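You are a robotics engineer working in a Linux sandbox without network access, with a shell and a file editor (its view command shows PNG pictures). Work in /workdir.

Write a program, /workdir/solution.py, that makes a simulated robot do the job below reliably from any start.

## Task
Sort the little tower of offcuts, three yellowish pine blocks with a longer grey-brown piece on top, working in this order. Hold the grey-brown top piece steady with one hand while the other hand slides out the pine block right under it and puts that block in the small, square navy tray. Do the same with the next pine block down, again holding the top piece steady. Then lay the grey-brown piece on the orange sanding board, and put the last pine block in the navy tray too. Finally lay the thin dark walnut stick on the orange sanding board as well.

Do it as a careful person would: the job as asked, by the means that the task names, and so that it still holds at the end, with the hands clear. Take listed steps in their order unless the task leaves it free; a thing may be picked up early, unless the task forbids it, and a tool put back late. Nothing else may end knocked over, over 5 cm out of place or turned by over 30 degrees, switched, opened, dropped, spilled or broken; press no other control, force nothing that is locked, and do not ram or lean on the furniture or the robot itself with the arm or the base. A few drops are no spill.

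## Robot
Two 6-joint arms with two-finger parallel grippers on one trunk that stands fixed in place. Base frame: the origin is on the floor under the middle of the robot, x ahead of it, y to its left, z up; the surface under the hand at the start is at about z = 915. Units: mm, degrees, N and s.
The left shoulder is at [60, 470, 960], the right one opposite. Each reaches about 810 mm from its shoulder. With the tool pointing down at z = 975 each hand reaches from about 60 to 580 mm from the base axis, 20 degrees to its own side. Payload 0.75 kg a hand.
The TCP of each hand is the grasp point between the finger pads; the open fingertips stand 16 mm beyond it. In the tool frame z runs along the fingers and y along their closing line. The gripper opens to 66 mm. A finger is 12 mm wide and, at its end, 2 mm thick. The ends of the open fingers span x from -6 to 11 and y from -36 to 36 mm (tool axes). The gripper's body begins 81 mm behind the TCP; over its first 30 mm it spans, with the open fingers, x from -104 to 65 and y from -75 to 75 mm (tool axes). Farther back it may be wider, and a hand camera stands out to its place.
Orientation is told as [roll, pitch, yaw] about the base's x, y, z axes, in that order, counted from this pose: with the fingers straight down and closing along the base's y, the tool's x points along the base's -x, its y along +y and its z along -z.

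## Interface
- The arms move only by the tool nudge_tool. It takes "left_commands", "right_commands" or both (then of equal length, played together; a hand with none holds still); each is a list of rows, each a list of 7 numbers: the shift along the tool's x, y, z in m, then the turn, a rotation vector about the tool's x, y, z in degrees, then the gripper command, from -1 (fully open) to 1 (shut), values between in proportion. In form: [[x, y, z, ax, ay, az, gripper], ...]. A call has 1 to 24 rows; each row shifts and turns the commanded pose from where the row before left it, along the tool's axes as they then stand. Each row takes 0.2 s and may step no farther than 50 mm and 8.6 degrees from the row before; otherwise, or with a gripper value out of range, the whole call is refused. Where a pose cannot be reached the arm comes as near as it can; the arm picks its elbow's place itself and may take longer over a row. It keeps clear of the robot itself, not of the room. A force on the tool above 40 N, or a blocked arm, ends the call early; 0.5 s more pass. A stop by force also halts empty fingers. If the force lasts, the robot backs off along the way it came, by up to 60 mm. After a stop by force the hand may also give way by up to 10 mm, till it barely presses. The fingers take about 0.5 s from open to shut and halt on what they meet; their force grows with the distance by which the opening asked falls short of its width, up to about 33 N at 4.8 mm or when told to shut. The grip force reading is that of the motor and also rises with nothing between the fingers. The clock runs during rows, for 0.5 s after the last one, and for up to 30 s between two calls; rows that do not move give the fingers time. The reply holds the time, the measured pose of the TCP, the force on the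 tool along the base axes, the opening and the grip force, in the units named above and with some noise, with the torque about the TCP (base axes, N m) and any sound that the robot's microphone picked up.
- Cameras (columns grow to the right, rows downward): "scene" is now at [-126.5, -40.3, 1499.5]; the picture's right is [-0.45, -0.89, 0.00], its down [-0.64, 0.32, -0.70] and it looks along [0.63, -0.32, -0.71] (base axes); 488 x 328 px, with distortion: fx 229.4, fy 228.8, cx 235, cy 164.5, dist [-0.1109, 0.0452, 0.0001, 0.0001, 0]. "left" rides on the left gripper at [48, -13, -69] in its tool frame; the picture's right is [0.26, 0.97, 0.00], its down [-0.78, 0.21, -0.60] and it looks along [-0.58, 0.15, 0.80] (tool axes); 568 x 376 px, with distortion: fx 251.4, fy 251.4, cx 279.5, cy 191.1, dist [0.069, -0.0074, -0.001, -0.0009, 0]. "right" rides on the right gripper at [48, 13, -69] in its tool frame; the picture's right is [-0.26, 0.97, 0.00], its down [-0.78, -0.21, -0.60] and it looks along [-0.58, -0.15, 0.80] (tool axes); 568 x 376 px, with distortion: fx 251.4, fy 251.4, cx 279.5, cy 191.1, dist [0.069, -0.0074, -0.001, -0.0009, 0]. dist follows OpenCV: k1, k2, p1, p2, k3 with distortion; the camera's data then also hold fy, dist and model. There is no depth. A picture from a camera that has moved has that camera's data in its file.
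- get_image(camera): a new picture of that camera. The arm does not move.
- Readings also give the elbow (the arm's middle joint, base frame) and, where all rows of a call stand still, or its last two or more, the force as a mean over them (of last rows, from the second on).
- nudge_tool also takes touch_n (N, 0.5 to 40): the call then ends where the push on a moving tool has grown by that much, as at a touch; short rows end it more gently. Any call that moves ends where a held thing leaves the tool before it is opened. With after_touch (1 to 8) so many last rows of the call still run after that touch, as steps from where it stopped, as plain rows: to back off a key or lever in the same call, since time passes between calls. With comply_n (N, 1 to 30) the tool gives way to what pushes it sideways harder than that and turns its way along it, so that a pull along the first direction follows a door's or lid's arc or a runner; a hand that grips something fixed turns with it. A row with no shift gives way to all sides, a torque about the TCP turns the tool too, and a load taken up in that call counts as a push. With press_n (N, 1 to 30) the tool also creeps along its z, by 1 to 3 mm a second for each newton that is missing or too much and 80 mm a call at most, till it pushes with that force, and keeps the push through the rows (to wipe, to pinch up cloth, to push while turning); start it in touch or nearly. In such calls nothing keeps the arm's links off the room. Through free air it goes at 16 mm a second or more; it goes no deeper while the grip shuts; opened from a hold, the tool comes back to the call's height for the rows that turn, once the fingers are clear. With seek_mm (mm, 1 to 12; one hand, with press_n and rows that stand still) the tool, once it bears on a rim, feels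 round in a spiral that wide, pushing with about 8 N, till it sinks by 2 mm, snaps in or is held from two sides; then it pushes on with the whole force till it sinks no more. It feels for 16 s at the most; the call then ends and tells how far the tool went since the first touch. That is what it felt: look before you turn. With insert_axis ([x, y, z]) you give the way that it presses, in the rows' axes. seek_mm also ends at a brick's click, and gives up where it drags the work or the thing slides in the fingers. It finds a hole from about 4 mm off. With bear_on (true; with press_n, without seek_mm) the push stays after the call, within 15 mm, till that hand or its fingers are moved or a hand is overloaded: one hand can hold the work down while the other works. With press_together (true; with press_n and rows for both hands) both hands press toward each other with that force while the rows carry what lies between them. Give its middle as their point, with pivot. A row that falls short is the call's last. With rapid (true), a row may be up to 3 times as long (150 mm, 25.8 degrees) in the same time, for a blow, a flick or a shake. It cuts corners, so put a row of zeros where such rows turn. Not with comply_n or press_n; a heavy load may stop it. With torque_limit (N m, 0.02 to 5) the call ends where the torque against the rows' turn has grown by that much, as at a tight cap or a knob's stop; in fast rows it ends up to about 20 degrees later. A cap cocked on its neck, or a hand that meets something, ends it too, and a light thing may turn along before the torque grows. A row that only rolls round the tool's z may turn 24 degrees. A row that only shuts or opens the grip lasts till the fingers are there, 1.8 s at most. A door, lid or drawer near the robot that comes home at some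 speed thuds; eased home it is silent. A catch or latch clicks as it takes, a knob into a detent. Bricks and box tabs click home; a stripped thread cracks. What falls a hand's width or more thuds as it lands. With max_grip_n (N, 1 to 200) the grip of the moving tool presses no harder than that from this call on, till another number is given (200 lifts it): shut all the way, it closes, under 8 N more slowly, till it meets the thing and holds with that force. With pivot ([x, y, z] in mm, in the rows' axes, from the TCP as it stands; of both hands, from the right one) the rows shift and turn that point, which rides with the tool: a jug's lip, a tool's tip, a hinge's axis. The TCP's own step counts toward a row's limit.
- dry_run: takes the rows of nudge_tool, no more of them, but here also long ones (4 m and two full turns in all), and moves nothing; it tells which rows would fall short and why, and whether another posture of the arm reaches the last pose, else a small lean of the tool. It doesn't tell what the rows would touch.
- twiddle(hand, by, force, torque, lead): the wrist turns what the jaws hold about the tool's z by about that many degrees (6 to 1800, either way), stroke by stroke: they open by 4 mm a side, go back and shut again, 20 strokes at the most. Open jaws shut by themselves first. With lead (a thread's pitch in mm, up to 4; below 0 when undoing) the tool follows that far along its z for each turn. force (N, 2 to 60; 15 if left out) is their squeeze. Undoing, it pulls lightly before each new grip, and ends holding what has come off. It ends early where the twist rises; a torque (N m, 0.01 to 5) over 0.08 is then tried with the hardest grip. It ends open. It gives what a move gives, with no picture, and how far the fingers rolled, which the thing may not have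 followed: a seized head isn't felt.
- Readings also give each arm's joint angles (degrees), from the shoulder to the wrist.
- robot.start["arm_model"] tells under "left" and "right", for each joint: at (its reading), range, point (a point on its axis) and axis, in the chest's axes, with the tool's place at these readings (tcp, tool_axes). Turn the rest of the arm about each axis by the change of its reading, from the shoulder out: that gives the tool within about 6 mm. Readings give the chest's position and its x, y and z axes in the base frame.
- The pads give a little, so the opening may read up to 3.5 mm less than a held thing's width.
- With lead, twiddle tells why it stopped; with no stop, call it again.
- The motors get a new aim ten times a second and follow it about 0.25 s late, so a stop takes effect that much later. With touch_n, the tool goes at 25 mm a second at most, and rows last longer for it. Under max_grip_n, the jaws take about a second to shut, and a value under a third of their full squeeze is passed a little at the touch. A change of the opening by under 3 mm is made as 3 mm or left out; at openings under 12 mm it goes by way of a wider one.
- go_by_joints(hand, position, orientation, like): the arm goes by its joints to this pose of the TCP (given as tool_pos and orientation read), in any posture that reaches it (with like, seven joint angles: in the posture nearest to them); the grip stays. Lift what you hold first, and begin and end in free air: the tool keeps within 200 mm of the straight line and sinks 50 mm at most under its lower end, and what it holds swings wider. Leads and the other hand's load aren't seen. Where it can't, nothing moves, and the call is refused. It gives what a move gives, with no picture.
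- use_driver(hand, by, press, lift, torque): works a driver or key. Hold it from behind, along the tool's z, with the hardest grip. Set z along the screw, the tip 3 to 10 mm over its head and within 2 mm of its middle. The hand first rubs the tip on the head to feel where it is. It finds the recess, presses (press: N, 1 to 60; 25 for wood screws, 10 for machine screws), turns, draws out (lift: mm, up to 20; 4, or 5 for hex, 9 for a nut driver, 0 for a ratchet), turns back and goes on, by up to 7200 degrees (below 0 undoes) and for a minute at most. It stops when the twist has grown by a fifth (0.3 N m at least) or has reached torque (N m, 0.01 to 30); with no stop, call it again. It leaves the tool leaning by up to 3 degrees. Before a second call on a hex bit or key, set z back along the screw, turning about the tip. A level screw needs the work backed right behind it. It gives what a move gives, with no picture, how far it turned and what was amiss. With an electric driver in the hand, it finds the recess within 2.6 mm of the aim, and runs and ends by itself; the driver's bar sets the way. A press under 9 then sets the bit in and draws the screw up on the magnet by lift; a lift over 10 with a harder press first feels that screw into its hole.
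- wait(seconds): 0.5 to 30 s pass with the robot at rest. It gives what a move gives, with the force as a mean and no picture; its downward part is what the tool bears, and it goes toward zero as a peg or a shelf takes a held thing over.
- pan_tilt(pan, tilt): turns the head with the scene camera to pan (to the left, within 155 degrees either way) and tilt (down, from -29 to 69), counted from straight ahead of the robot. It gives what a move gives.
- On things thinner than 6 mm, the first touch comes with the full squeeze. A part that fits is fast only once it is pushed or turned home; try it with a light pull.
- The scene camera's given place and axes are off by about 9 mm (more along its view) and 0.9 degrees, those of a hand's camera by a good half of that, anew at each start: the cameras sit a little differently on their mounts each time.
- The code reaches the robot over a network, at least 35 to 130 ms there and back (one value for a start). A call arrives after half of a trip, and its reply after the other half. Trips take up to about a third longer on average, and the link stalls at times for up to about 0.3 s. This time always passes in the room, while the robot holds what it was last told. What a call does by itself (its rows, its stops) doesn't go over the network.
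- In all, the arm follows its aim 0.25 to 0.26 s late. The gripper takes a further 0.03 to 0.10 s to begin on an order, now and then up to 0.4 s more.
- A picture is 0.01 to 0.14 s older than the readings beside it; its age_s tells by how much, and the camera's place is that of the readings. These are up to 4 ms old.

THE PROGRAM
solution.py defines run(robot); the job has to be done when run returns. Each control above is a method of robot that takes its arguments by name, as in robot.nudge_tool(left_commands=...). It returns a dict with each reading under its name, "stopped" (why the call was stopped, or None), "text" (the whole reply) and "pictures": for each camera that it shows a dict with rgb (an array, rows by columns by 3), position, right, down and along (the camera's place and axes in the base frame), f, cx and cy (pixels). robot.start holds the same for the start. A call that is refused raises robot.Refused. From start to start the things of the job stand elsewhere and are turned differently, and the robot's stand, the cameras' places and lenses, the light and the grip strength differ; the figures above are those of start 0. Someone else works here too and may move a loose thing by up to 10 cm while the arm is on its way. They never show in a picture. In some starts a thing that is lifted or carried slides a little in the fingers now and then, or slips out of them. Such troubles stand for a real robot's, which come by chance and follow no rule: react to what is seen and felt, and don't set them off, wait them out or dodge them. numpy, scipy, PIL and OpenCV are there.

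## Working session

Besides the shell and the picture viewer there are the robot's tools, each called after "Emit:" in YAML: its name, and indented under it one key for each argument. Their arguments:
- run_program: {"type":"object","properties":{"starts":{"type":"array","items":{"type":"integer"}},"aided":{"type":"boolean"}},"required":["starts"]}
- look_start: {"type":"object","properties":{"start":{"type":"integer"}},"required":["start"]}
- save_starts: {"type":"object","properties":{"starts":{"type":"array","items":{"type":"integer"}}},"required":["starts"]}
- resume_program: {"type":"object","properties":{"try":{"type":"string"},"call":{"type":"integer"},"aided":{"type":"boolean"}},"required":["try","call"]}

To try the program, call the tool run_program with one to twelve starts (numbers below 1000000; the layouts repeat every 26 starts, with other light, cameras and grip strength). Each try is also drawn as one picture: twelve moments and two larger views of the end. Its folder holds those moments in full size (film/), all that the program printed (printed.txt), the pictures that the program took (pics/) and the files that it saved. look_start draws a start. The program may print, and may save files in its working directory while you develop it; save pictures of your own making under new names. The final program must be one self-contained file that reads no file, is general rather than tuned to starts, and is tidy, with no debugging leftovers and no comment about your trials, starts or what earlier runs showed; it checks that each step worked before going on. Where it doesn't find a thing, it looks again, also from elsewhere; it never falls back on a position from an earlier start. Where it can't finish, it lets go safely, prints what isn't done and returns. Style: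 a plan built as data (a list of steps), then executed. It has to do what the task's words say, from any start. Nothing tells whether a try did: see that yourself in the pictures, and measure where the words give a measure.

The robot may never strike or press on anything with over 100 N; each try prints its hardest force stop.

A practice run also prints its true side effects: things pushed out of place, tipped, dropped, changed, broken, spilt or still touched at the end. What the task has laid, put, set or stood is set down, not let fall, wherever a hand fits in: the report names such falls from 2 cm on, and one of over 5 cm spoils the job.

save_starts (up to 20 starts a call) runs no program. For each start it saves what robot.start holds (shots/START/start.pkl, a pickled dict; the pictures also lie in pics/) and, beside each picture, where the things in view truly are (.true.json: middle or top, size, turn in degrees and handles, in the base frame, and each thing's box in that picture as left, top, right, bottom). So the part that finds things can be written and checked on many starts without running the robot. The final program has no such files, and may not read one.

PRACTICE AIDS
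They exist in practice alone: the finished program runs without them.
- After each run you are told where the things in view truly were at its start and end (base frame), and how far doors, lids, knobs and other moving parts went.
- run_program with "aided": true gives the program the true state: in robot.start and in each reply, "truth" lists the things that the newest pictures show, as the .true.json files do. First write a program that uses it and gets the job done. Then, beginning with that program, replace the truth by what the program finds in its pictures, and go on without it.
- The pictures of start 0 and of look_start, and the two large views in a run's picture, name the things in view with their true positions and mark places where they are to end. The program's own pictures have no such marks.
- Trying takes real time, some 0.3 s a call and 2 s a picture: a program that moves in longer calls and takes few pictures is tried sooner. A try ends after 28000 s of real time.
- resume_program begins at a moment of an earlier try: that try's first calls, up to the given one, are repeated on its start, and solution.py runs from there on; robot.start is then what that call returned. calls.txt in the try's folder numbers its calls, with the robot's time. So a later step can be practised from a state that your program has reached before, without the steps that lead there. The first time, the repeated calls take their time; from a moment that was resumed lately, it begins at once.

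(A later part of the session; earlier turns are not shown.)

Emit:
run_program:
  starts: [5201,5202,5207,5208,5210,5212,5213,5216,5218,5219,5220,5221]
  aided: false

```text
start 5201: the program ran to its end; ended at 513 s after 333 calls; force stops 0; side effects: none; picture: runs/028_start5201/film.png
truly, at the start (base frame, mm): grey offcut middle [370.0, 50.0, 966.0], turned -90.0 degrees; pine offcut middle [370.0, 50.0, 951.0], turned -90.0 degrees; small navy tray top [518.0, 129.0, 918.0], turned -167.0 degrees; pine offcut middle [370.0, 50.0, 934.0], turned -90.0 degrees; orange sanding board middle [557.0, -156.0, 924.0], turned -14.0 degrees; pine offcut middle [370.0, 50.0, 921.0], turned -90.0 degrees; short walnut trim middle [394.0, -275.0, 920.0], turned 43.0 degrees; small navy tray middle [518.0, 129.0, 942.0], turned -167.0 degrees; thin side template middle [410.0, 392.0, 919.0], turned -94.0 degrees
truly, at the end (base frame, mm): grey offcut middle [532.0, -144.0, 939.0], turned -119.0 degrees; pine offcut middle [526.0, 132.0, 928.0], turned -24.0 degrees; small navy tray top [527.0, 130.0, 918.0], turned -167.0 degrees; pine offcut middle [526.0, 133.0, 944.0], turned -36.0 degrees; orange sanding board middle [557.0, -156.0, 924.0], turned -14.0 degrees; pine offcut middle [527.0, 134.0, 958.0], turned -36.0 degrees; short walnut trim middle [577.0, -195.0, 938.0], turned 47.0 degrees; thin side template middle [410.0, 392.0, 919.0], turned -94.0 degrees; cordless drill middle [501.0, 684.0, 1048.0], turned 28.0 degrees
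truly, parts that move: drill chuck turns from 0 (shut) to 360 (open) degrees: 0 at the start, 0 to 0 on the way, 0 at the end; drill trigger slides from 0 (shut) to 8 (open) mm: -0 at the start, -0 to -0 on the way, -0 at the end; router switch slides from 0 (shut) to 12 (open) mm: 0 at the start, 0 to 0 on the way, 0 at the end; nailer safety nose slides from 0 (shut) to 6 (open) mm: -0 at the start, -0 to -0 on the way, -0 at the end; pack three release button slides from 0 (shut) to 4 (open) mm: -0 at the start, -0 to -0 on the way, -0 at the end; nailer trigger slides from 0 (shut) to 7 (open) mm: -0 at the start, -0 to -0 on the way, -0 at the end; pack two release button slides from 0 (shut) to 4 (open) mm: -0 at the start, -0 to -0 on the way, -0 at the end
The job is done.

start 5202: the program ran to its end; ended at 521 s after 306 calls; force stops 0; side effects: none; picture: runs/028_start5202/film.png
truly, at the start (base frame, mm): grey offcut middle [420.0, 0.0, 966.0], turned -90.0 degrees; pine offcut middle [420.0, 0.0, 951.0], turned -90.0 degrees; small navy tray top [579.0, 60.0, 918.0], turned 1.0 degrees; pine offcut middle [420.0, 0.0, 934.0], turned -90.0 degrees; orange sanding board middle [670.0, -190.0, 924.0], turned -20.0 degrees; pine offcut middle [420.0, 0.0, 921.0], turned -90.0 degrees; short walnut trim middle [453.0, -205.0, 920.0], turned -78.0 degrees; small navy tray middle [579.0, 60.0, 942.0], turned 1.0 degrees; thin side template middle [460.0, 342.0, 919.0], turned -94.0 degrees
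truly, at the end (base frame, mm): grey offcut middle [664.0, -172.0, 939.0], turned -140.0 degrees; pine offcut middle [583.0, 54.0, 928.0], turned -8.0 degrees; small navy tray top [579.0, 60.0, 918.0], turned 1.0 degrees; pine offcut middle [584.0, 57.0, 944.0], turned -38.0 degrees; orange sanding board middle [670.0, -190.0, 924.0], turned -20.0 degrees; pine offcut middle [583.0, 56.0, 958.0], turned -38.0 degrees; short walnut trim middle [688.0, -231.0, 938.0], turned 39.0 degrees; drill chuck middle [472.0, 592.0, 1100.0], turned to 0.0 degrees (shut 0.0, open 360.0); thin side template middle [460.0, 342.0, 919.0], turned -94.0 degrees; drill trigger middle [533.0, 624.0, 1055.0], slid to -0.0 (shut 0.0, open 8.0); pack two release button middle [513.0, 614.0, 948.0], slid to -0.0 (shut 0.0, open 4.0); cordless drill middle [551.0, 634.0, 1048.0], turned 28.0 degrees; battery pack middle [400.0, 726.0, 940.0], turned -78.0 degrees
truly, parts that move: drill chuck turns from 0 (shut) to 360 (open) degrees: 0 at the start, 0 to 0 on the way, 0 at the end; drill trigger slides from 0 (shut) to 8 (open) mm: -0 at the start, -0 to -0 on the way, -0 at the end; pack two release button slides from 0 (shut) to 4 (open) mm: -0 at the start, -0 to -0 on the way, -0 at the end; nailer safety nose slides from 0 (shut) to 6 (open) mm: -0 at the start, -0 to -0 on the way, -0 at the end; pack three release button slides from 0 (shut) to 4 (open) mm: -0 at the start, -0 to -0 on the way, -0 at the end; nailer trigger slides from 0 (shut) to 7 (open) mm: -0 at the start, -0 to -0 on the way, -0 at the end
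The job is done.

start 5207: the program ran to its end; ended at 487 s after 293 calls; force stops 0; side effects: none; picture: runs/028_start5207/film.png
truly, at the start (base frame, mm): grey offcut middle [420.0, 100.0, 966.0], turned -90.0 degrees; pine offcut middle [420.0, 100.0, 951.0], turned -90.0 degrees; pine offcut middle [420.0, 100.0, 934.0], turned -90.0 degrees; orange sanding board middle [623.0, -55.0, 924.0], turned 90.0 degrees; pine offcut middle [420.0, 100.0, 921.0], turned -90.0 degrees; short walnut trim middle [357.0, -180.0, 920.0], turned 130.0 degrees; small navy tray middle [593.0, 174.0, 942.0], turned -165.0 degrees; thin side template middle [460.0, 442.0, 919.0], turned -94.0 degrees
truly, at the end (base frame, mm): grey offcut middle [603.0, -53.0, 939.0], turned -144.0 degrees; pine offcut middle [595.0, 174.0, 928.0], turned -28.0 degrees; pine offcut middle [595.0, 175.0, 944.0], turned -41.0 degrees; orange sanding board middle [623.0, -55.0, 924.0], turned 90.0 degrees; pine offcut middle [594.0, 175.0, 958.0], turned -29.0 degrees; short walnut trim middle [656.0, -87.0, 938.0], turned -158.0 degrees; thin side template middle [460.0, 442.0, 919.0], turned -94.0 degrees
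truly, parts that move: drill chuck turns from 0 (shut) to 360 (open) degrees: 0 at the start, 0 to 0 on the way, 0 at the end; nailer safety nose slides from 0 (shut) to 6 (open) mm: -0 at the start, -0 to -0 on the way, -0 at the end; pack three release button slides from 0 (shut) to 4 (open) mm: -0 at the start, -0 to -0 on the way, -0 at the end; pack two release button slides from 0 (shut) to 4 (open) mm: -0 at the start, -0 to -0 on the way, -0 at the end; nailer trigger slides from 0 (shut) to 7 (open) mm: -0 at the start, -0 to -0 on the way, -0 at the end; drill trigger slides from 0 (shut) to 8 (open) mm: -0 at the start, -0 to -0 on the way, -0 at the end
Setback: the navy tray has moved.
The job is done.

start 5208: the program ran to its end; ended at 564 s after 313 calls; force stops 0; side effects: none; picture: runs/028_start5208/film.png
truly, at the start (base frame, mm): grey offcut middle [420.0, 0.0, 966.0], turned -90.0 degrees; pine offcut middle [420.0, 0.0, 951.0], turned -90.0 degrees; small navy tray top [582.0, 37.0, 918.0], turned -1.0 degrees; pine offcut middle [420.0, 0.0, 934.0], turned -90.0 degrees; orange sanding board middle [694.0, -203.0, 924.0], turned 81.0 degrees; pine offcut middle [420.0, 0.0, 921.0], turned -90.0 degrees; short walnut trim middle [333.0, -225.0, 920.0], turned -81.0 degrees; drill chuck middle [472.0, 592.0, 1100.0], turned to 0.0 degrees (shut 0.0, open 360.0); router bit middle [399.0, 732.0, 1152.0], turned to 0.0 degrees (shut 0.0, open 360.0); router switch middle [347.0, 732.0, 1023.0], slid to 0.0 (shut 0.0, open 12.0); trim router middle [400.0, 726.0, 1071.0], turned -78.0 degrees; thin side template middle [460.0, 342.0, 919.0], turned -94.0 degrees; cordless drill middle [551.0, 634.0, 1048.0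], turned 28.0 degrees; pack two release button middle [513.0, 614.0, 948.0], slid to -0.0 (shut 0.0, open 4.0); battery pack middle [400.0, 726.0, 940.0], turned -78.0 degrees; battery pack middle [560.0, 639.0, 940.0], turned 28.0 degrees
truly, at the end (base frame, mm): grey offcut middle [678.0, -195.0, 939.0], turned -157.0 degrees; pine offcut middle [579.0, 32.0, 928.0], turned -33.0 degrees; pine offcut middle [578.0, 33.0, 944.0], turned -21.0 degrees; orange sanding board middle [694.0, -203.0, 924.0], turned 81.0 degrees; pine offcut middle [577.0, 34.0, 958.0], turned -39.0 degrees; short walnut trim middle [720.0, -241.0, 938.0], turned -172.0 degrees; drill chuck middle [472.0, 592.0, 1100.0], turned to 0.0 degrees (shut 0.0, open 360.0); thin side template middle [460.0, 342.0, 919.0], turned -94.0 degrees; drill trigger middle [533.0, 624.0, 1055.0], slid to -0.0 (shut 0.0, open 8.0); pack two release button middle [513.0, 614.0, 948.0], slid to -0.0 (shut 0.0, open 4.0); cordless drill middle [551.0, 634.0, 1048.0], turned 28.0 degrees; battery pack middle [400.0, 726.0, 940.0], turned -78.0 degrees
truly, parts that move: drill chuck turns from 0 (shut) to 360 (open) degrees: 0 at the start, 0 to 0 on the way, 0 at the end; router bit turns from 0 (shut) to 360 (open) degrees: 0 at the start, 0 to 0 on the way, 0 at the end; router switch slides from 0 (shut) to 12 (open) mm: 0 at the start, 0 to 0 on the way, 0 at the end; pack two release button slides from 0 (shut) to 4 (open) mm: -0 at the start, -0 to -0 on the way, -0 at the end; drill trigger slides from 0 (shut) to 8 (open) mm: -0 at the start, -0 to -0 on the way, -0 at the end; nailer safety nose slides from 0 (shut) to 6 (open) mm: -0 at the start, -0 to -0 on the way, -0 at the end; pack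 three release button slides from 0 (shut) to 4 (open) mm: -0 at the start, -0 to -0 on the way, -0 at the end; nailer trigger slides from 0 (shut) to 7 (open) mm: -0 at the start, -0 to -0 on the way, -0 at the end
Setback: the navy tray has moved.
The job is done.

start 5210: the program ran to its end; ended at 499 s after 314 calls; force stops 0; side effects: none; picture: runs/028_start5210/film.png
truly, at the start (base frame, mm): grey offcut middle [370.0, -50.0, 966.0], turned -90.0 degrees; pine offcut middle [370.0, -50.0, 951.0], turned -90.0 degrees; small navy tray top [519.0, 25.0, 918.0], turned 102.0 degrees; pine offcut middle [370.0, -50.0, 934.0], turned -90.0 degrees; orange sanding board middle [509.0, -239.0, 924.0], turned -127.0 degrees; pine offcut middle [370.0, -50.0, 921.0], turned -90.0 degrees; short walnut trim middle [293.0, -373.0, 920.0], turned 152.0 degrees; drill chuck middle [422.0, 542.0, 1100.0], turned to 0.0 degrees (shut 0.0, open 360.0); router bit middle [349.0, 682.0, 1152.0], turned to 0.0 degrees (shut 0.0, open 360.0); trim router middle [350.0, 676.0, 1071.0], turned -78.0 degrees; router switch middle [297.0, 682.0, 1023.0], slid to 0.0 (shut 0.0, open 12.0); cordless drill middle [501.0, 584.0, 1048.0], turned 28.0 degrees; pack two release button middle [463.0, 564.0, 948.0], slid to -0.0 (shut 0.0, open 4.0); battery pack middle [350.0, 676.0, 940.0], turned -78.0 degrees; thin side template middle [410.0, 292.0, 919.0], turned -94.0 degrees; battery pack middle [510.0, 589.0, 940.0], turned 28.0 degrees
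truly, at the end (base frame, mm): grey offcut middle [524.0, -212.0, 939.0], turned 148.0 degrees; pine offcut middle [527.0, 21.0, 928.0], turned -80.0 degrees; small navy tray top [524.0, 25.0, 918.0], turned 102.0 degrees; pine offcut middle [530.0, 23.0, 944.0], turned -43.0 degrees; orange sanding board middle [509.0, -239.0, 924.0], turned -127.0 degrees; pine offcut middle [530.0, 22.0, 958.0], turned -43.0 degrees; short walnut trim middle [501.0, -264.0, 938.0], turned 162.0 degrees; drill chuck middle [422.0, 542.0, 1100.0], turned to 0.0 degrees (shut 0.0, open 360.0); thin side template middle [410.0, 292.0, 919.0], turned -94.0 degrees; drill trigger middle [483.0, 574.0, 1055.0], slid to -0.0 (shut 0.0, open 8.0); trim router middle [350.0, 676.0, 1071.0], turned -78.0 degrees; cordless drill middle [501.0, 584.0, 1048.0], turned 28.0 degrees; pack two release button middle [463.0, 564.0, 948.0], slid to -0.0 (shut 0.0, open 4.0); battery pack middle [350.0, 676.0, 940.0], turned -78.0 degrees; battery pack middle [510.0, 589.0, 940.0], turned 28.0 degrees
truly, parts that move: drill chuck turns from 0 (shut) to 360 (open) degrees: 0 at the start, 0 to 0 on the way, 0 at the end; router bit turns from 0 (shut) to 360 (open) degrees: 0 at the start, 0 to 0 on the way, 0 at the end; router switch slides from 0 (shut) to 12 (open) mm: 0 at the start, 0 to 0 on the way, 0 at the end; pack two release button slides from 0 (shut) to 4 (open) mm: -0 at the start, -0 to -0 on the way, -0 at the end; drill trigger slides from 0 (shut) to 8 (open) mm: -0 at the start, -0 to -0 on the way, -0 at the end; nailer safety nose slides from 0 (shut) to 6 (open) mm: -0 at the start, -0 to -0 on the way, -0 at the end; pack three release button slides from 0 (shut) to 4 (open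) mm: -0 at the start, -0 to -0 on the way, -0 at the end; nailer trigger slides from 0 (shut) to 7 (open) mm: -0 at the start, -0 to -0 on the way, -0 at the end
The job is done.

start 5212: the program ran to its end; ended at 532 s after 311 calls; force stops 0; side effects: none; picture: runs/028_start5212/film.png
truly, at the start (base frame, mm): grey offcut middle [370.0, 0.0, 966.0], turned -90.0 degrees; pine offcut middle [370.0, 0.0, 951.0], turned -90.0 degrees; small navy tray top [536.0, -12.0, 918.0], turned 74.0 degrees; pine offcut middle [370.0, 0.0, 934.0], turned -90.0 degrees; orange sanding board middle [586.0, -224.0, 924.0], turned -8.0 degrees; pine offcut middle [370.0, 0.0, 921.0], turned -90.0 degrees; short walnut trim middle [399.0, -329.0, 920.0], turned -168.0 degrees; drill chuck middle [422.0, 592.0, 1100.0], turned to 0.0 degrees (shut 0.0, open 360.0); cordless drill middle [501.0, 634.0, 1048.0], turned 28.0 degrees; trim router middle [350.0, 726.0, 1071.0], turned -78.0 degrees; thin side template middle [410.0, 342.0, 919.0], turned -94.0 degrees; router switch middle [297.0, 732.0, 1023.0], slid to 0.0 (shut 0.0, open 12.0); pack two release button middle [463.0, 614.0, 948.0], slid to -0.0 (shut 0.0, open 4.0); battery pack middle [350.0, 726.0, 940.0], turned -78.0 degrees; battery pack middle [510.0, 639.0, 940.0], turned 28.0 degrees; brad nailer middle [659.0, 539.0, 1072.0], turned 115.0 degrees
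truly, at the end (base frame, mm): grey offcut middle [561.0, -215.0, 939.0], turned -110.0 degrees; pine offcut middle [539.0, -8.0, 928.0], turned -15.0 degrees; small navy tray top [537.0, -12.0, 918.0], turned 74.0 degrees; pine offcut middle [535.0, -12.0, 944.0], turned -40.0 degrees; orange sanding board middle [586.0, -224.0, 924.0], turned -8.0 degrees; pine offcut middle [534.0, -12.0, 958.0], turned -33.0 degrees; short walnut trim middle [614.0, -259.0, 938.0], turned -125.0 degrees; thin side template middle [410.0, 342.0, 919.0], turned -94.0 degrees; trim router middle [350.0, 726.0, 1071.0], turned -78.0 degrees; cordless drill middle [501.0, 634.0, 1048.0], turned 28.0 degrees; pack two release button middle [463.0, 614.0, 948.0], slid to -0.0 (shut 0.0, open 4.0); battery pack middle [350.0, 726.0, 940.0], turned -78.0 degrees; battery pack middle [510.0, 639.0, 940.0], turned 28.0 degrees
truly, parts that move: drill chuck turns from 0 (shut) to 360 (open) degrees: 0 at the start, 0 to 0 on the way, 0 at the end; router switch slides from 0 (shut) to 12 (open) mm: 0 at the start, 0 to 0 on the way, 0 at the end; pack two release button slides from 0 (shut) to 4 (open) mm: -0 at the start, -0 to -0 on the way, -0 at the end; drill trigger slides from 0 (shut) to 8 (open) mm: -0 at the start, -0 to -0 on the way, -0 at the end; pack three release button slides from 0 (shut) to 4 (open) mm: -0 at the start, -0 to -0 on the way, -0 at the end; nailer safety nose slides from 0 (shut) to 6 (open) mm: -0 at the start, -0 to -0 on the way, -0 at the end
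The job is done.

start 5213: the program ran to its end; ended at 497 s after 316 calls; force stops 0; side effects: none; picture: runs/028_start5213/film.png
truly, at the start (base frame, mm): grey offcut middle [370.0, 0.0, 966.0], turned -90.0 degrees; pine offcut middle [370.0, 0.0, 951.0], turned -90.0 degrees; small navy tray top [542.0, 53.0, 918.0], turned 167.0 degrees; pine offcut middle [370.0, 0.0, 934.0], turned -90.0 degrees; orange sanding board middle [617.0, -154.0, 924.0], turned 106.0 degrees; pine offcut middle [370.0, 0.0, 921.0], turned -90.0 degrees; short walnut trim middle [353.0, -126.0, 920.0], turned 82.0 degrees; small navy tray middle [542.0, 53.0, 942.0], turned 167.0 degrees; thin side template middle [410.0, 342.0, 919.0], turned -94.0 degrees
truly, at the end (base frame, mm): grey offcut middle [603.0, -131.0, 939.0], turned -151.0 degrees; pine offcut middle [545.0, 51.0, 928.0], turned -12.0 degrees; small navy tray top [542.0, 53.0, 918.0], turned 167.0 degrees; pine offcut middle [546.0, 54.0, 944.0], turned -41.0 degrees; orange sanding board middle [617.0, -154.0, 924.0], turned 107.0 degrees; pine offcut middle [545.0, 53.0, 958.0], turned -42.0 degrees; short walnut trim middle [641.0, -189.0, 938.0], turned 29.0 degrees; thin side template middle [410.0, 342.0, 919.0], turned -94.0 degrees; cordless drill middle [501.0, 634.0, 1048.0], turned 28.0 degrees; pack two release button middle [463.0, 614.0, 948.0], slid to -0.0 (shut 0.0, open 4.0); battery pack middle [510.0, 639.0, 940.0], turned 28.0 degrees
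truly, parts that move: drill chuck turns from 0 (shut) to 360 (open) degrees: 0 at the start, 0 to 0 on the way, 0 at the end; drill trigger slides from 0 (shut) to 8 (open) mm: -0 at the start, -0 to -0 on the way, -0 at the end; pack two release button slides from 0 (shut) to 4 (open) mm: -0 at the start, -0 to -0 on the way, -0 at the end; nailer safety nose slides from 0 (shut) to 6 (open) mm: -0 at the start, -0 to -0 on the way, -0 at the end; pack three release button slides from 0 (shut) to 4 (open) mm: -0 at the start, -0 to -0 on the way, -0 at the end; nailer trigger slides from 0 (shut) to 7 (open) mm: -0 at the start, -0 to -0 on the way, -0 at the end
The job is done.

start 5216: the program ran to its end; ended at 532 s after 342 calls; force stops 0; side effects: none; picture: runs/028_start5216/film.png
truly, at the start (base frame, mm): grey offcut middle [420.0, 0.0, 966.0], turned -90.0 degrees; pine offcut middle [420.0, 0.0, 951.0], turned -90.0 degrees; small navy tray top [553.0, 62.0, 918.0], turned -94.0 degrees; pine offcut middle [420.0, 0.0, 934.0], turned -90.0 degrees; orange sanding board middle [682.0, -188.0, 924.0], turned 162.0 degrees; pine offcut middle [420.0, 0.0, 921.0], turned -90.0 degrees; short walnut trim middle [499.0, -241.0, 920.0], turned 172.0 degrees; small navy tray middle [553.0, 62.0, 942.0], turned -94.0 degrees; thin side template middle [460.0, 342.0, 919.0], turned -94.0 degrees
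truly, at the end (base frame, mm): grey offcut middle [690.0, -170.0, 939.0], turned -156.0 degrees; pine offcut middle [563.0, 59.0, 928.0], turned -45.0 degrees; pine offcut middle [563.0, 59.0, 944.0], turned -39.0 degrees; orange sanding board middle [682.0, -188.0, 924.0], turned 162.0 degrees; pine offcut middle [562.0, 60.0, 958.0], turned -39.0 degrees; short walnut trim middle [688.0, -232.0, 938.0], turned -155.0 degrees; thin side template middle [460.0, 342.0, 919.0], turned -94.0 degrees; trim router middle [400.0, 726.0, 1071.0], turned -78.0 degrees; cordless drill middle [551.0, 634.0, 1048.0], turned 28.0 degrees; pack two release button middle [513.0, 614.0, 948.0], slid to -0.0 (shut 0.0, open 4.0); battery pack middle [400.0, 726.0, 940.0], turned -78.0 degrees
truly, parts that move: drill chuck turns from 0 (shut) to 360 (open) degrees: 0 at the start, 0 to 0 on the way, 0 at the end; drill trigger slides from 0 (shut) to 8 (open) mm: -0 at the start, -0 to -0 on the way, -0 at the end; pack two release button slides from 0 (shut) to 4 (open) mm: -0 at the start, -0 to -0 on the way, -0 at the end; nailer safety nose slides from 0 (shut) to 6 (open) mm: -0 at the start, -0 to -0 on the way, -0 at the end; pack three release button slides from 0 (shut) to 4 (open) mm: -0 at the start, -0 to -0 on the way, -0 at the end; nailer trigger slides from 0 (shut) to 7 (open) mm: -0 at the start, -0 to -0 on the way, -0 at the end
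The job is done.

start 5218: the program ran to its end; ended at 583 s after 350 calls; force stops 0; side effects: none; picture: runs/028_start5218/film.png
truly, at the start (base frame, mm): grey offcut middle [420.0, 100.0, 966.0], turned -90.0 degrees; pine offcut middle [420.0, 100.0, 951.0], turned -90.0 degrees; small navy tray top [614.0, 143.0, 918.0], turned 72.0 degrees; pine offcut middle [420.0, 100.0, 934.0], turned -90.0 degrees; orange sanding board middle [587.0, -123.0, 924.0], turned -170.0 degrees; pine offcut middle [420.0, 100.0, 921.0], turned -90.0 degrees; short walnut trim middle [376.0, -157.0, 920.0], turned 131.0 degrees; small navy tray middle [614.0, 143.0, 942.0], turned 72.0 degrees
truly, at the end (base frame, mm): grey offcut middle [574.0, -121.0, 939.0], turned -101.0 degrees; pine offcut middle [615.0, 141.0, 928.0], turned -18.0 degrees; small navy tray top [614.0, 143.0, 918.0], turned 72.0 degrees; pine offcut middle [616.0, 141.0, 944.0], turned -24.0 degrees; orange sanding board middle [588.0, -123.0, 924.0], turned -170.0 degrees; pine offcut middle [615.0, 141.0, 958.0], turned -30.0 degrees; short walnut trim middle [627.0, -149.0, 938.0], turned -102.0 degrees; thin side template middle [460.0, 442.0, 919.0], turned -94.0 degrees
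truly, parts that move: drill chuck turns from 0 (shut) to 360 (open) degrees: 0 at the start, 0 to 0 on the way, 0 at the end; pack two release button slides from 0 (shut) to 4 (open) mm: -0 at the start, -0 to -0 on the way, -0 at the end; pack three release button slides from 0 (shut) to 4 (open) mm: -0 at the start, -0 to -0 on the way, -0 at the end; nailer trigger slides from 0 (shut) to 7 (open) mm: -0 at the start, -0 to -0 on the way, -0 at the end; nailer safety nose slides from 0 (shut) to 6 (open) mm: -0 at the start, -0 to -0 on the way, -0 at the end
The job is done.

start 5219: the program ran to its end; ended at 506 s after 323 calls; force stops 0; side effects: none; picture: runs/028_start5219/film.png
truly, at the start (base frame, mm): grey offcut middle [370.0, 50.0, 966.0], turned -90.0 degrees; pine offcut middle [370.0, 50.0, 951.0], turned -90.0 degrees; small navy tray top [545.0, 120.0, 918.0], turned 2.0 degrees; pine offcut middle [370.0, 50.0, 934.0], turned -90.0 degrees; orange sanding board middle [631.0, -90.0, 924.0], turned 121.0 degrees; pine offcut middle [370.0, 50.0, 921.0], turned -90.0 degrees; short walnut trim middle [275.0, -187.0, 920.0], turned -71.0 degrees; small navy tray middle [545.0, 120.0, 942.0], turned 2.0 degrees; thin side template middle [410.0, 392.0, 919.0], turned -94.0 degrees
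truly, at the end (base frame, mm): grey offcut middle [615.0, -67.0, 939.0], turned -147.0 degrees; pine offcut middle [548.0, 119.0, 928.0], turned -42.0 degrees; small navy tray top [545.0, 120.0, 918.0], turned 2.0 degrees; pine offcut middle [545.0, 113.0, 944.0], turned -36.0 degrees; orange sanding board middle [631.0, -90.0, 924.0], turned 121.0 degrees; pine offcut middle [544.0, 116.0, 958.0], turned -35.0 degrees; short walnut trim middle [637.0, -121.0, 938.0], turned 33.0 degrees; thin side template middle [410.0, 392.0, 919.0], turned -94.0 degrees; cordless drill middle [501.0, 684.0, 1048.0], turned 28.0 degrees
truly, parts that move: drill chuck turns from 0 (shut) to 360 (open) degrees: 0 at the start, 0 to 0 on the way, 0 at the end; drill trigger slides from 0 (shut) to 8 (open) mm: -0 at the start, -0 to -0 on the way, -0 at the end; nailer safety nose slides from 0 (shut) to 6 (open) mm: -0 at the start, -0 to -0 on the way, -0 at the end; pack three release button slides from 0 (shut) to 4 (open) mm: -0 at the start, -0 to -0 on the way, -0 at the end; pack two release button slides from 0 (shut) to 4 (open) mm: -0 at the start, -0 to -0 on the way, -0 at the end; nailer trigger slides from 0 (shut) to 7 (open) mm: -0 at the start, -0 to -0 on the way, -0 at the end
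The job is done.

start 5220: the program ran to its end; ended at 493 s after 295 calls; force stops 0; side effects: none; picture: runs/028_start5220/film.png
truly, at the start (base frame, mm): grey offcut middle [370.0, 50.0, 966.0], turned -90.0 degrees; pine offcut middle [370.0, 50.0, 951.0], turned -90.0 degrees; pine offcut middle [370.0, 50.0, 934.0], turned -90.0 degrees; orange sanding board middle [535.0, -155.0, 924.0], turned 141.0 degrees; pine offcut middle [370.0, 50.0, 921.0], turned -90.0 degrees; short walnut trim middle [287.0, -200.0, 920.0], turned 90.0 degrees; thin side template middle [410.0, 392.0, 919.0], turned -94.0 degrees; small navy tray middle [619.0, 84.0, 942.0], turned -101.0 degrees
truly, at the end (base frame, mm): grey offcut middle [513.0, -137.0, 939.0], turned -132.0 degrees; pine offcut middle [621.0, 82.0, 928.0], turned -10.0 degrees; pine offcut middle [623.0, 82.0, 944.0], turned -35.0 degrees; orange sanding board middle [535.0, -155.0, 924.0], turned 141.0 degrees; pine offcut middle [623.0, 81.0, 958.0], turned -40.0 degrees; short walnut trim middle [567.0, -183.0, 938.0], turned 48.0 degrees; thin side template middle [410.0, 392.0, 919.0], turned -94.0 degrees; drill chuck middle [422.0, 642.0, 1100.0], turned to 0.0 degrees (shut 0.0, open 360.0); cordless drill middle [501.0, 684.0, 1048.0], turned 28.0 degrees; trim router middle [350.0, 776.0, 1071.0], turned -78.0 degrees
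truly, parts that move: drill chuck turns from 0 (shut) to 360 (open) degrees: 0 at the start, 0 to 0 on the way, 0 at the end; drill trigger slides from 0 (shut) to 8 (open) mm: -0 at the start, -0 to -0 on the way, -0 at the end; pack two release button slides from 0 (shut) to 4 (open) mm: -0 at the start, -0 to -0 on the way, -0 at the end; pack three release button slides from 0 (shut) to 4 (open) mm: -0 at the start, -0 to -0 on the way, -0 at the end; nailer trigger slides from 0 (shut) to 7 (open) mm: -0 at the start, -0 to -0 on the way, -0 at the end
The job is done.

start 5221: the program ran to its end; ended at 521 s after 307 calls; force stops 0; side effects: none; picture: runs/028_start5221/film.png
truly, at the start (base frame, mm): grey offcut middle [370.0, -50.0, 966.0], turned -90.0 degrees; pine offcut middle [370.0, -50.0, 951.0], turned -90.0 degrees; pine offcut middle [370.0, -50.0, 934.0], turned -90.0 degrees; orange sanding board middle [576.0, -206.0, 924.0], turned -170.0 degrees; pine offcut middle [370.0, -50.0, 921.0], turned -90.0 degrees; short walnut trim middle [334.0, -384.0, 920.0], turned -168.0 degrees; drill chuck middle [422.0, 542.0, 1100.0], turned to 0.0 degrees (shut 0.0, open 360.0); trim router middle [350.0, 676.0, 1071.0], turned -78.0 degrees; router switch middle [297.0, 682.0, 1023.0], slid to 0.0 (shut 0.0, open 12.0); cordless drill middle [501.0, 584.0, 1048.0], turned 28.0 degrees; pack two release button middle [463.0, 564.0, 948.0], slid to -0.0 (shut 0.0, open 4.0); battery pack middle [350.0, 676.0, 940.0], turned -78.0 degrees; thin side template middle [410.0, 292.0, 919.0], turned -94.0 degrees; battery pack middle [510.0, 589.0, 940.0], turned 28.0 degrees; brad nailer middle [659.0, 489.0, 1072.0],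 turned 115.0 degrees; nailer trigger middle [660.0, 488.0, 1081.0], slid to -0.0 (shut 0.0, open 7.0)
truly, at the end (base frame, mm): grey offcut middle [549.0, -206.0, 939.0], turned -93.0 degrees; pine offcut middle [595.0, 30.0, 928.0], turned -15.0 degrees; pine offcut middle [596.0, 28.0, 944.0], turned -34.0 degrees; orange sanding board middle [577.0, -206.0, 924.0], turned -170.0 degrees; pine offcut middle [595.0, 27.0, 958.0], turned -40.0 degrees; short walnut trim middle [611.0, -235.0, 938.0], turned -108.0 degrees; drill trigger middle [483.0, 574.0, 1055.0], slid to -0.0 (shut 0.0, open 8.0); thin side template middle [410.0, 292.0, 919.0], turned -94.0 degrees; cordless drill middle [501.0, 584.0, 1048.0], turned 28.0 degrees; pack two release button middle [463.0, 564.0, 948.0], slid to -0.0 (shut 0.0, open 4.0); battery pack middle [510.0, 589.0, 940.0], turned 28.0 degrees; brad nailer middle [659.0, 489.0, 1072.0], turned 115.0 degrees; nailer trigger middle [660.0, 488.0, 1081.0], slid to -0.0 (shut 0.0, open 7.0)
truly, parts that move: drill chuck turns from 0 (shut) to 360 (open) degrees: 0 at the start, 0 to 0 on the way, 0 at the end; router switch slides from 0 (shut) to 12 (open) mm: 0 at the start, 0 to 0 on the way, 0 at the end; pack two release button slides from 0 (shut) to 4 (open) mm: -0 at the start, -0 to -0 on the way, -0 at the end; nailer trigger slides from 0 (shut) to 7 (open) mm: -0 at the start, -0 to -0 on the way, -0 at the end; drill trigger slides from 0 (shut) to 8 (open) mm: -0 at the start, -0 to -0 on the way, -0 at the end; nailer safety nose slides from 0 (shut) to 6 (open) mm: -0 at the start, -0 to -0 on the way, -0 at the end; pack three release button slides from 0 (shut) to 4 (open) mm: -0 at the start, -0 to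 -0 on the way, -0 at the end
The job is done.
```

View /workdir/runs/028_start5207/film.png

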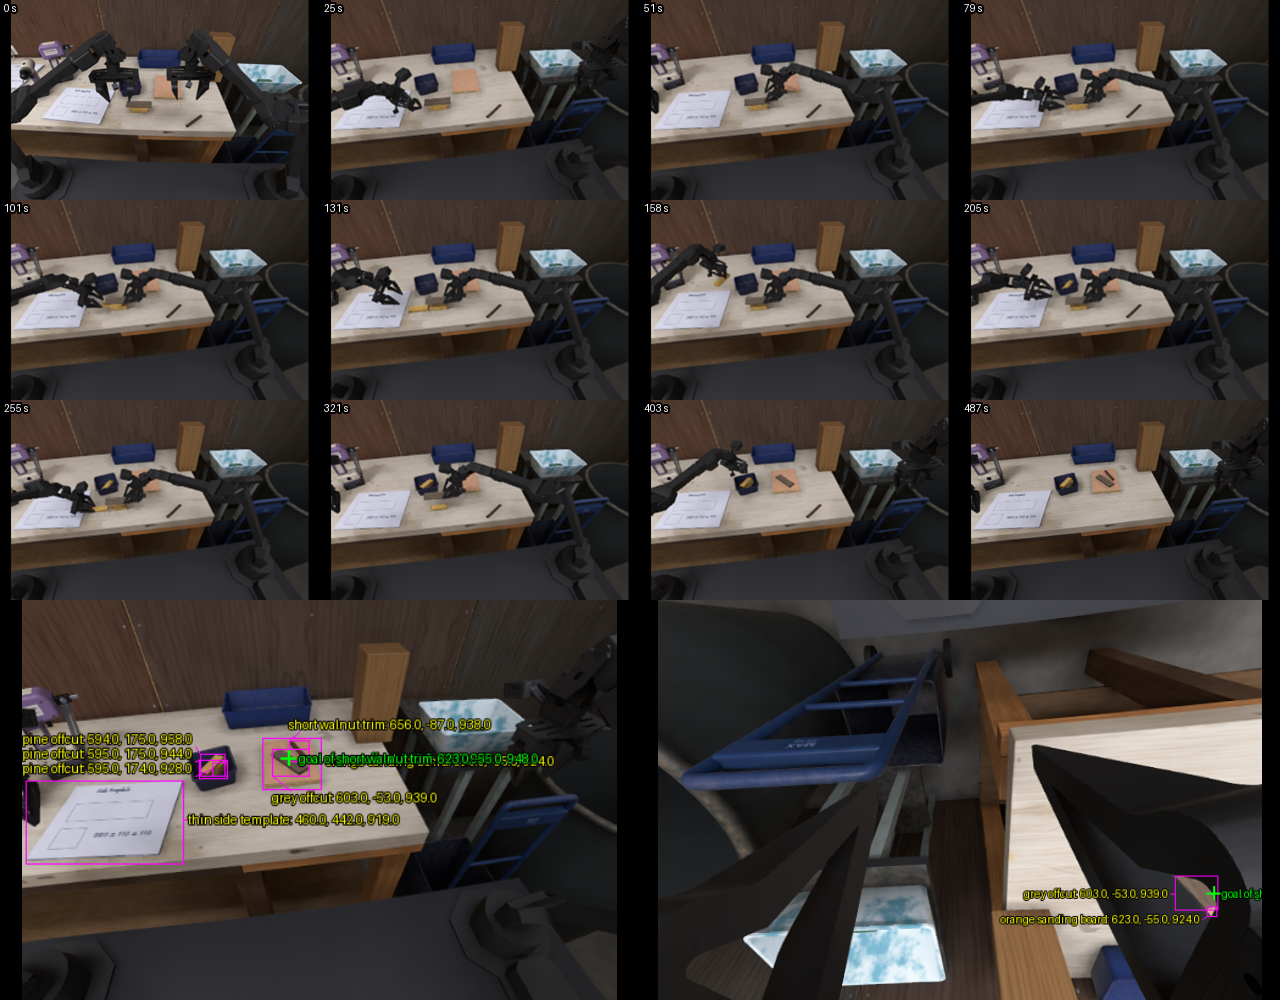

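```bash
cd /workdir; md5sum solution.py runs/027_start2622/solution.py runs/028_start5221/solution.py; grep -c -E "open\(|truth|pickle" solution.py; grep -L -x "The job is done." runs/02[78]_*/printed.txt | wc -l; grep -H Setback runs/02[78]_*/printed.txt
```

```text
8d74a35ff4a32392664fdb365d8151ae  solution.py
8d74a35ff4a32392664fdb365d8151ae  runs/027_start2622/solution.py
8d74a35ff4a32392664fdb365d8151ae  runs/028_start5221/solution.py
0
0
runs/028_start5207/printed.txt:Setback: the navy tray has moved.
runs/028_start5208/printed.txt:Setback: the navy tray has moved.
```

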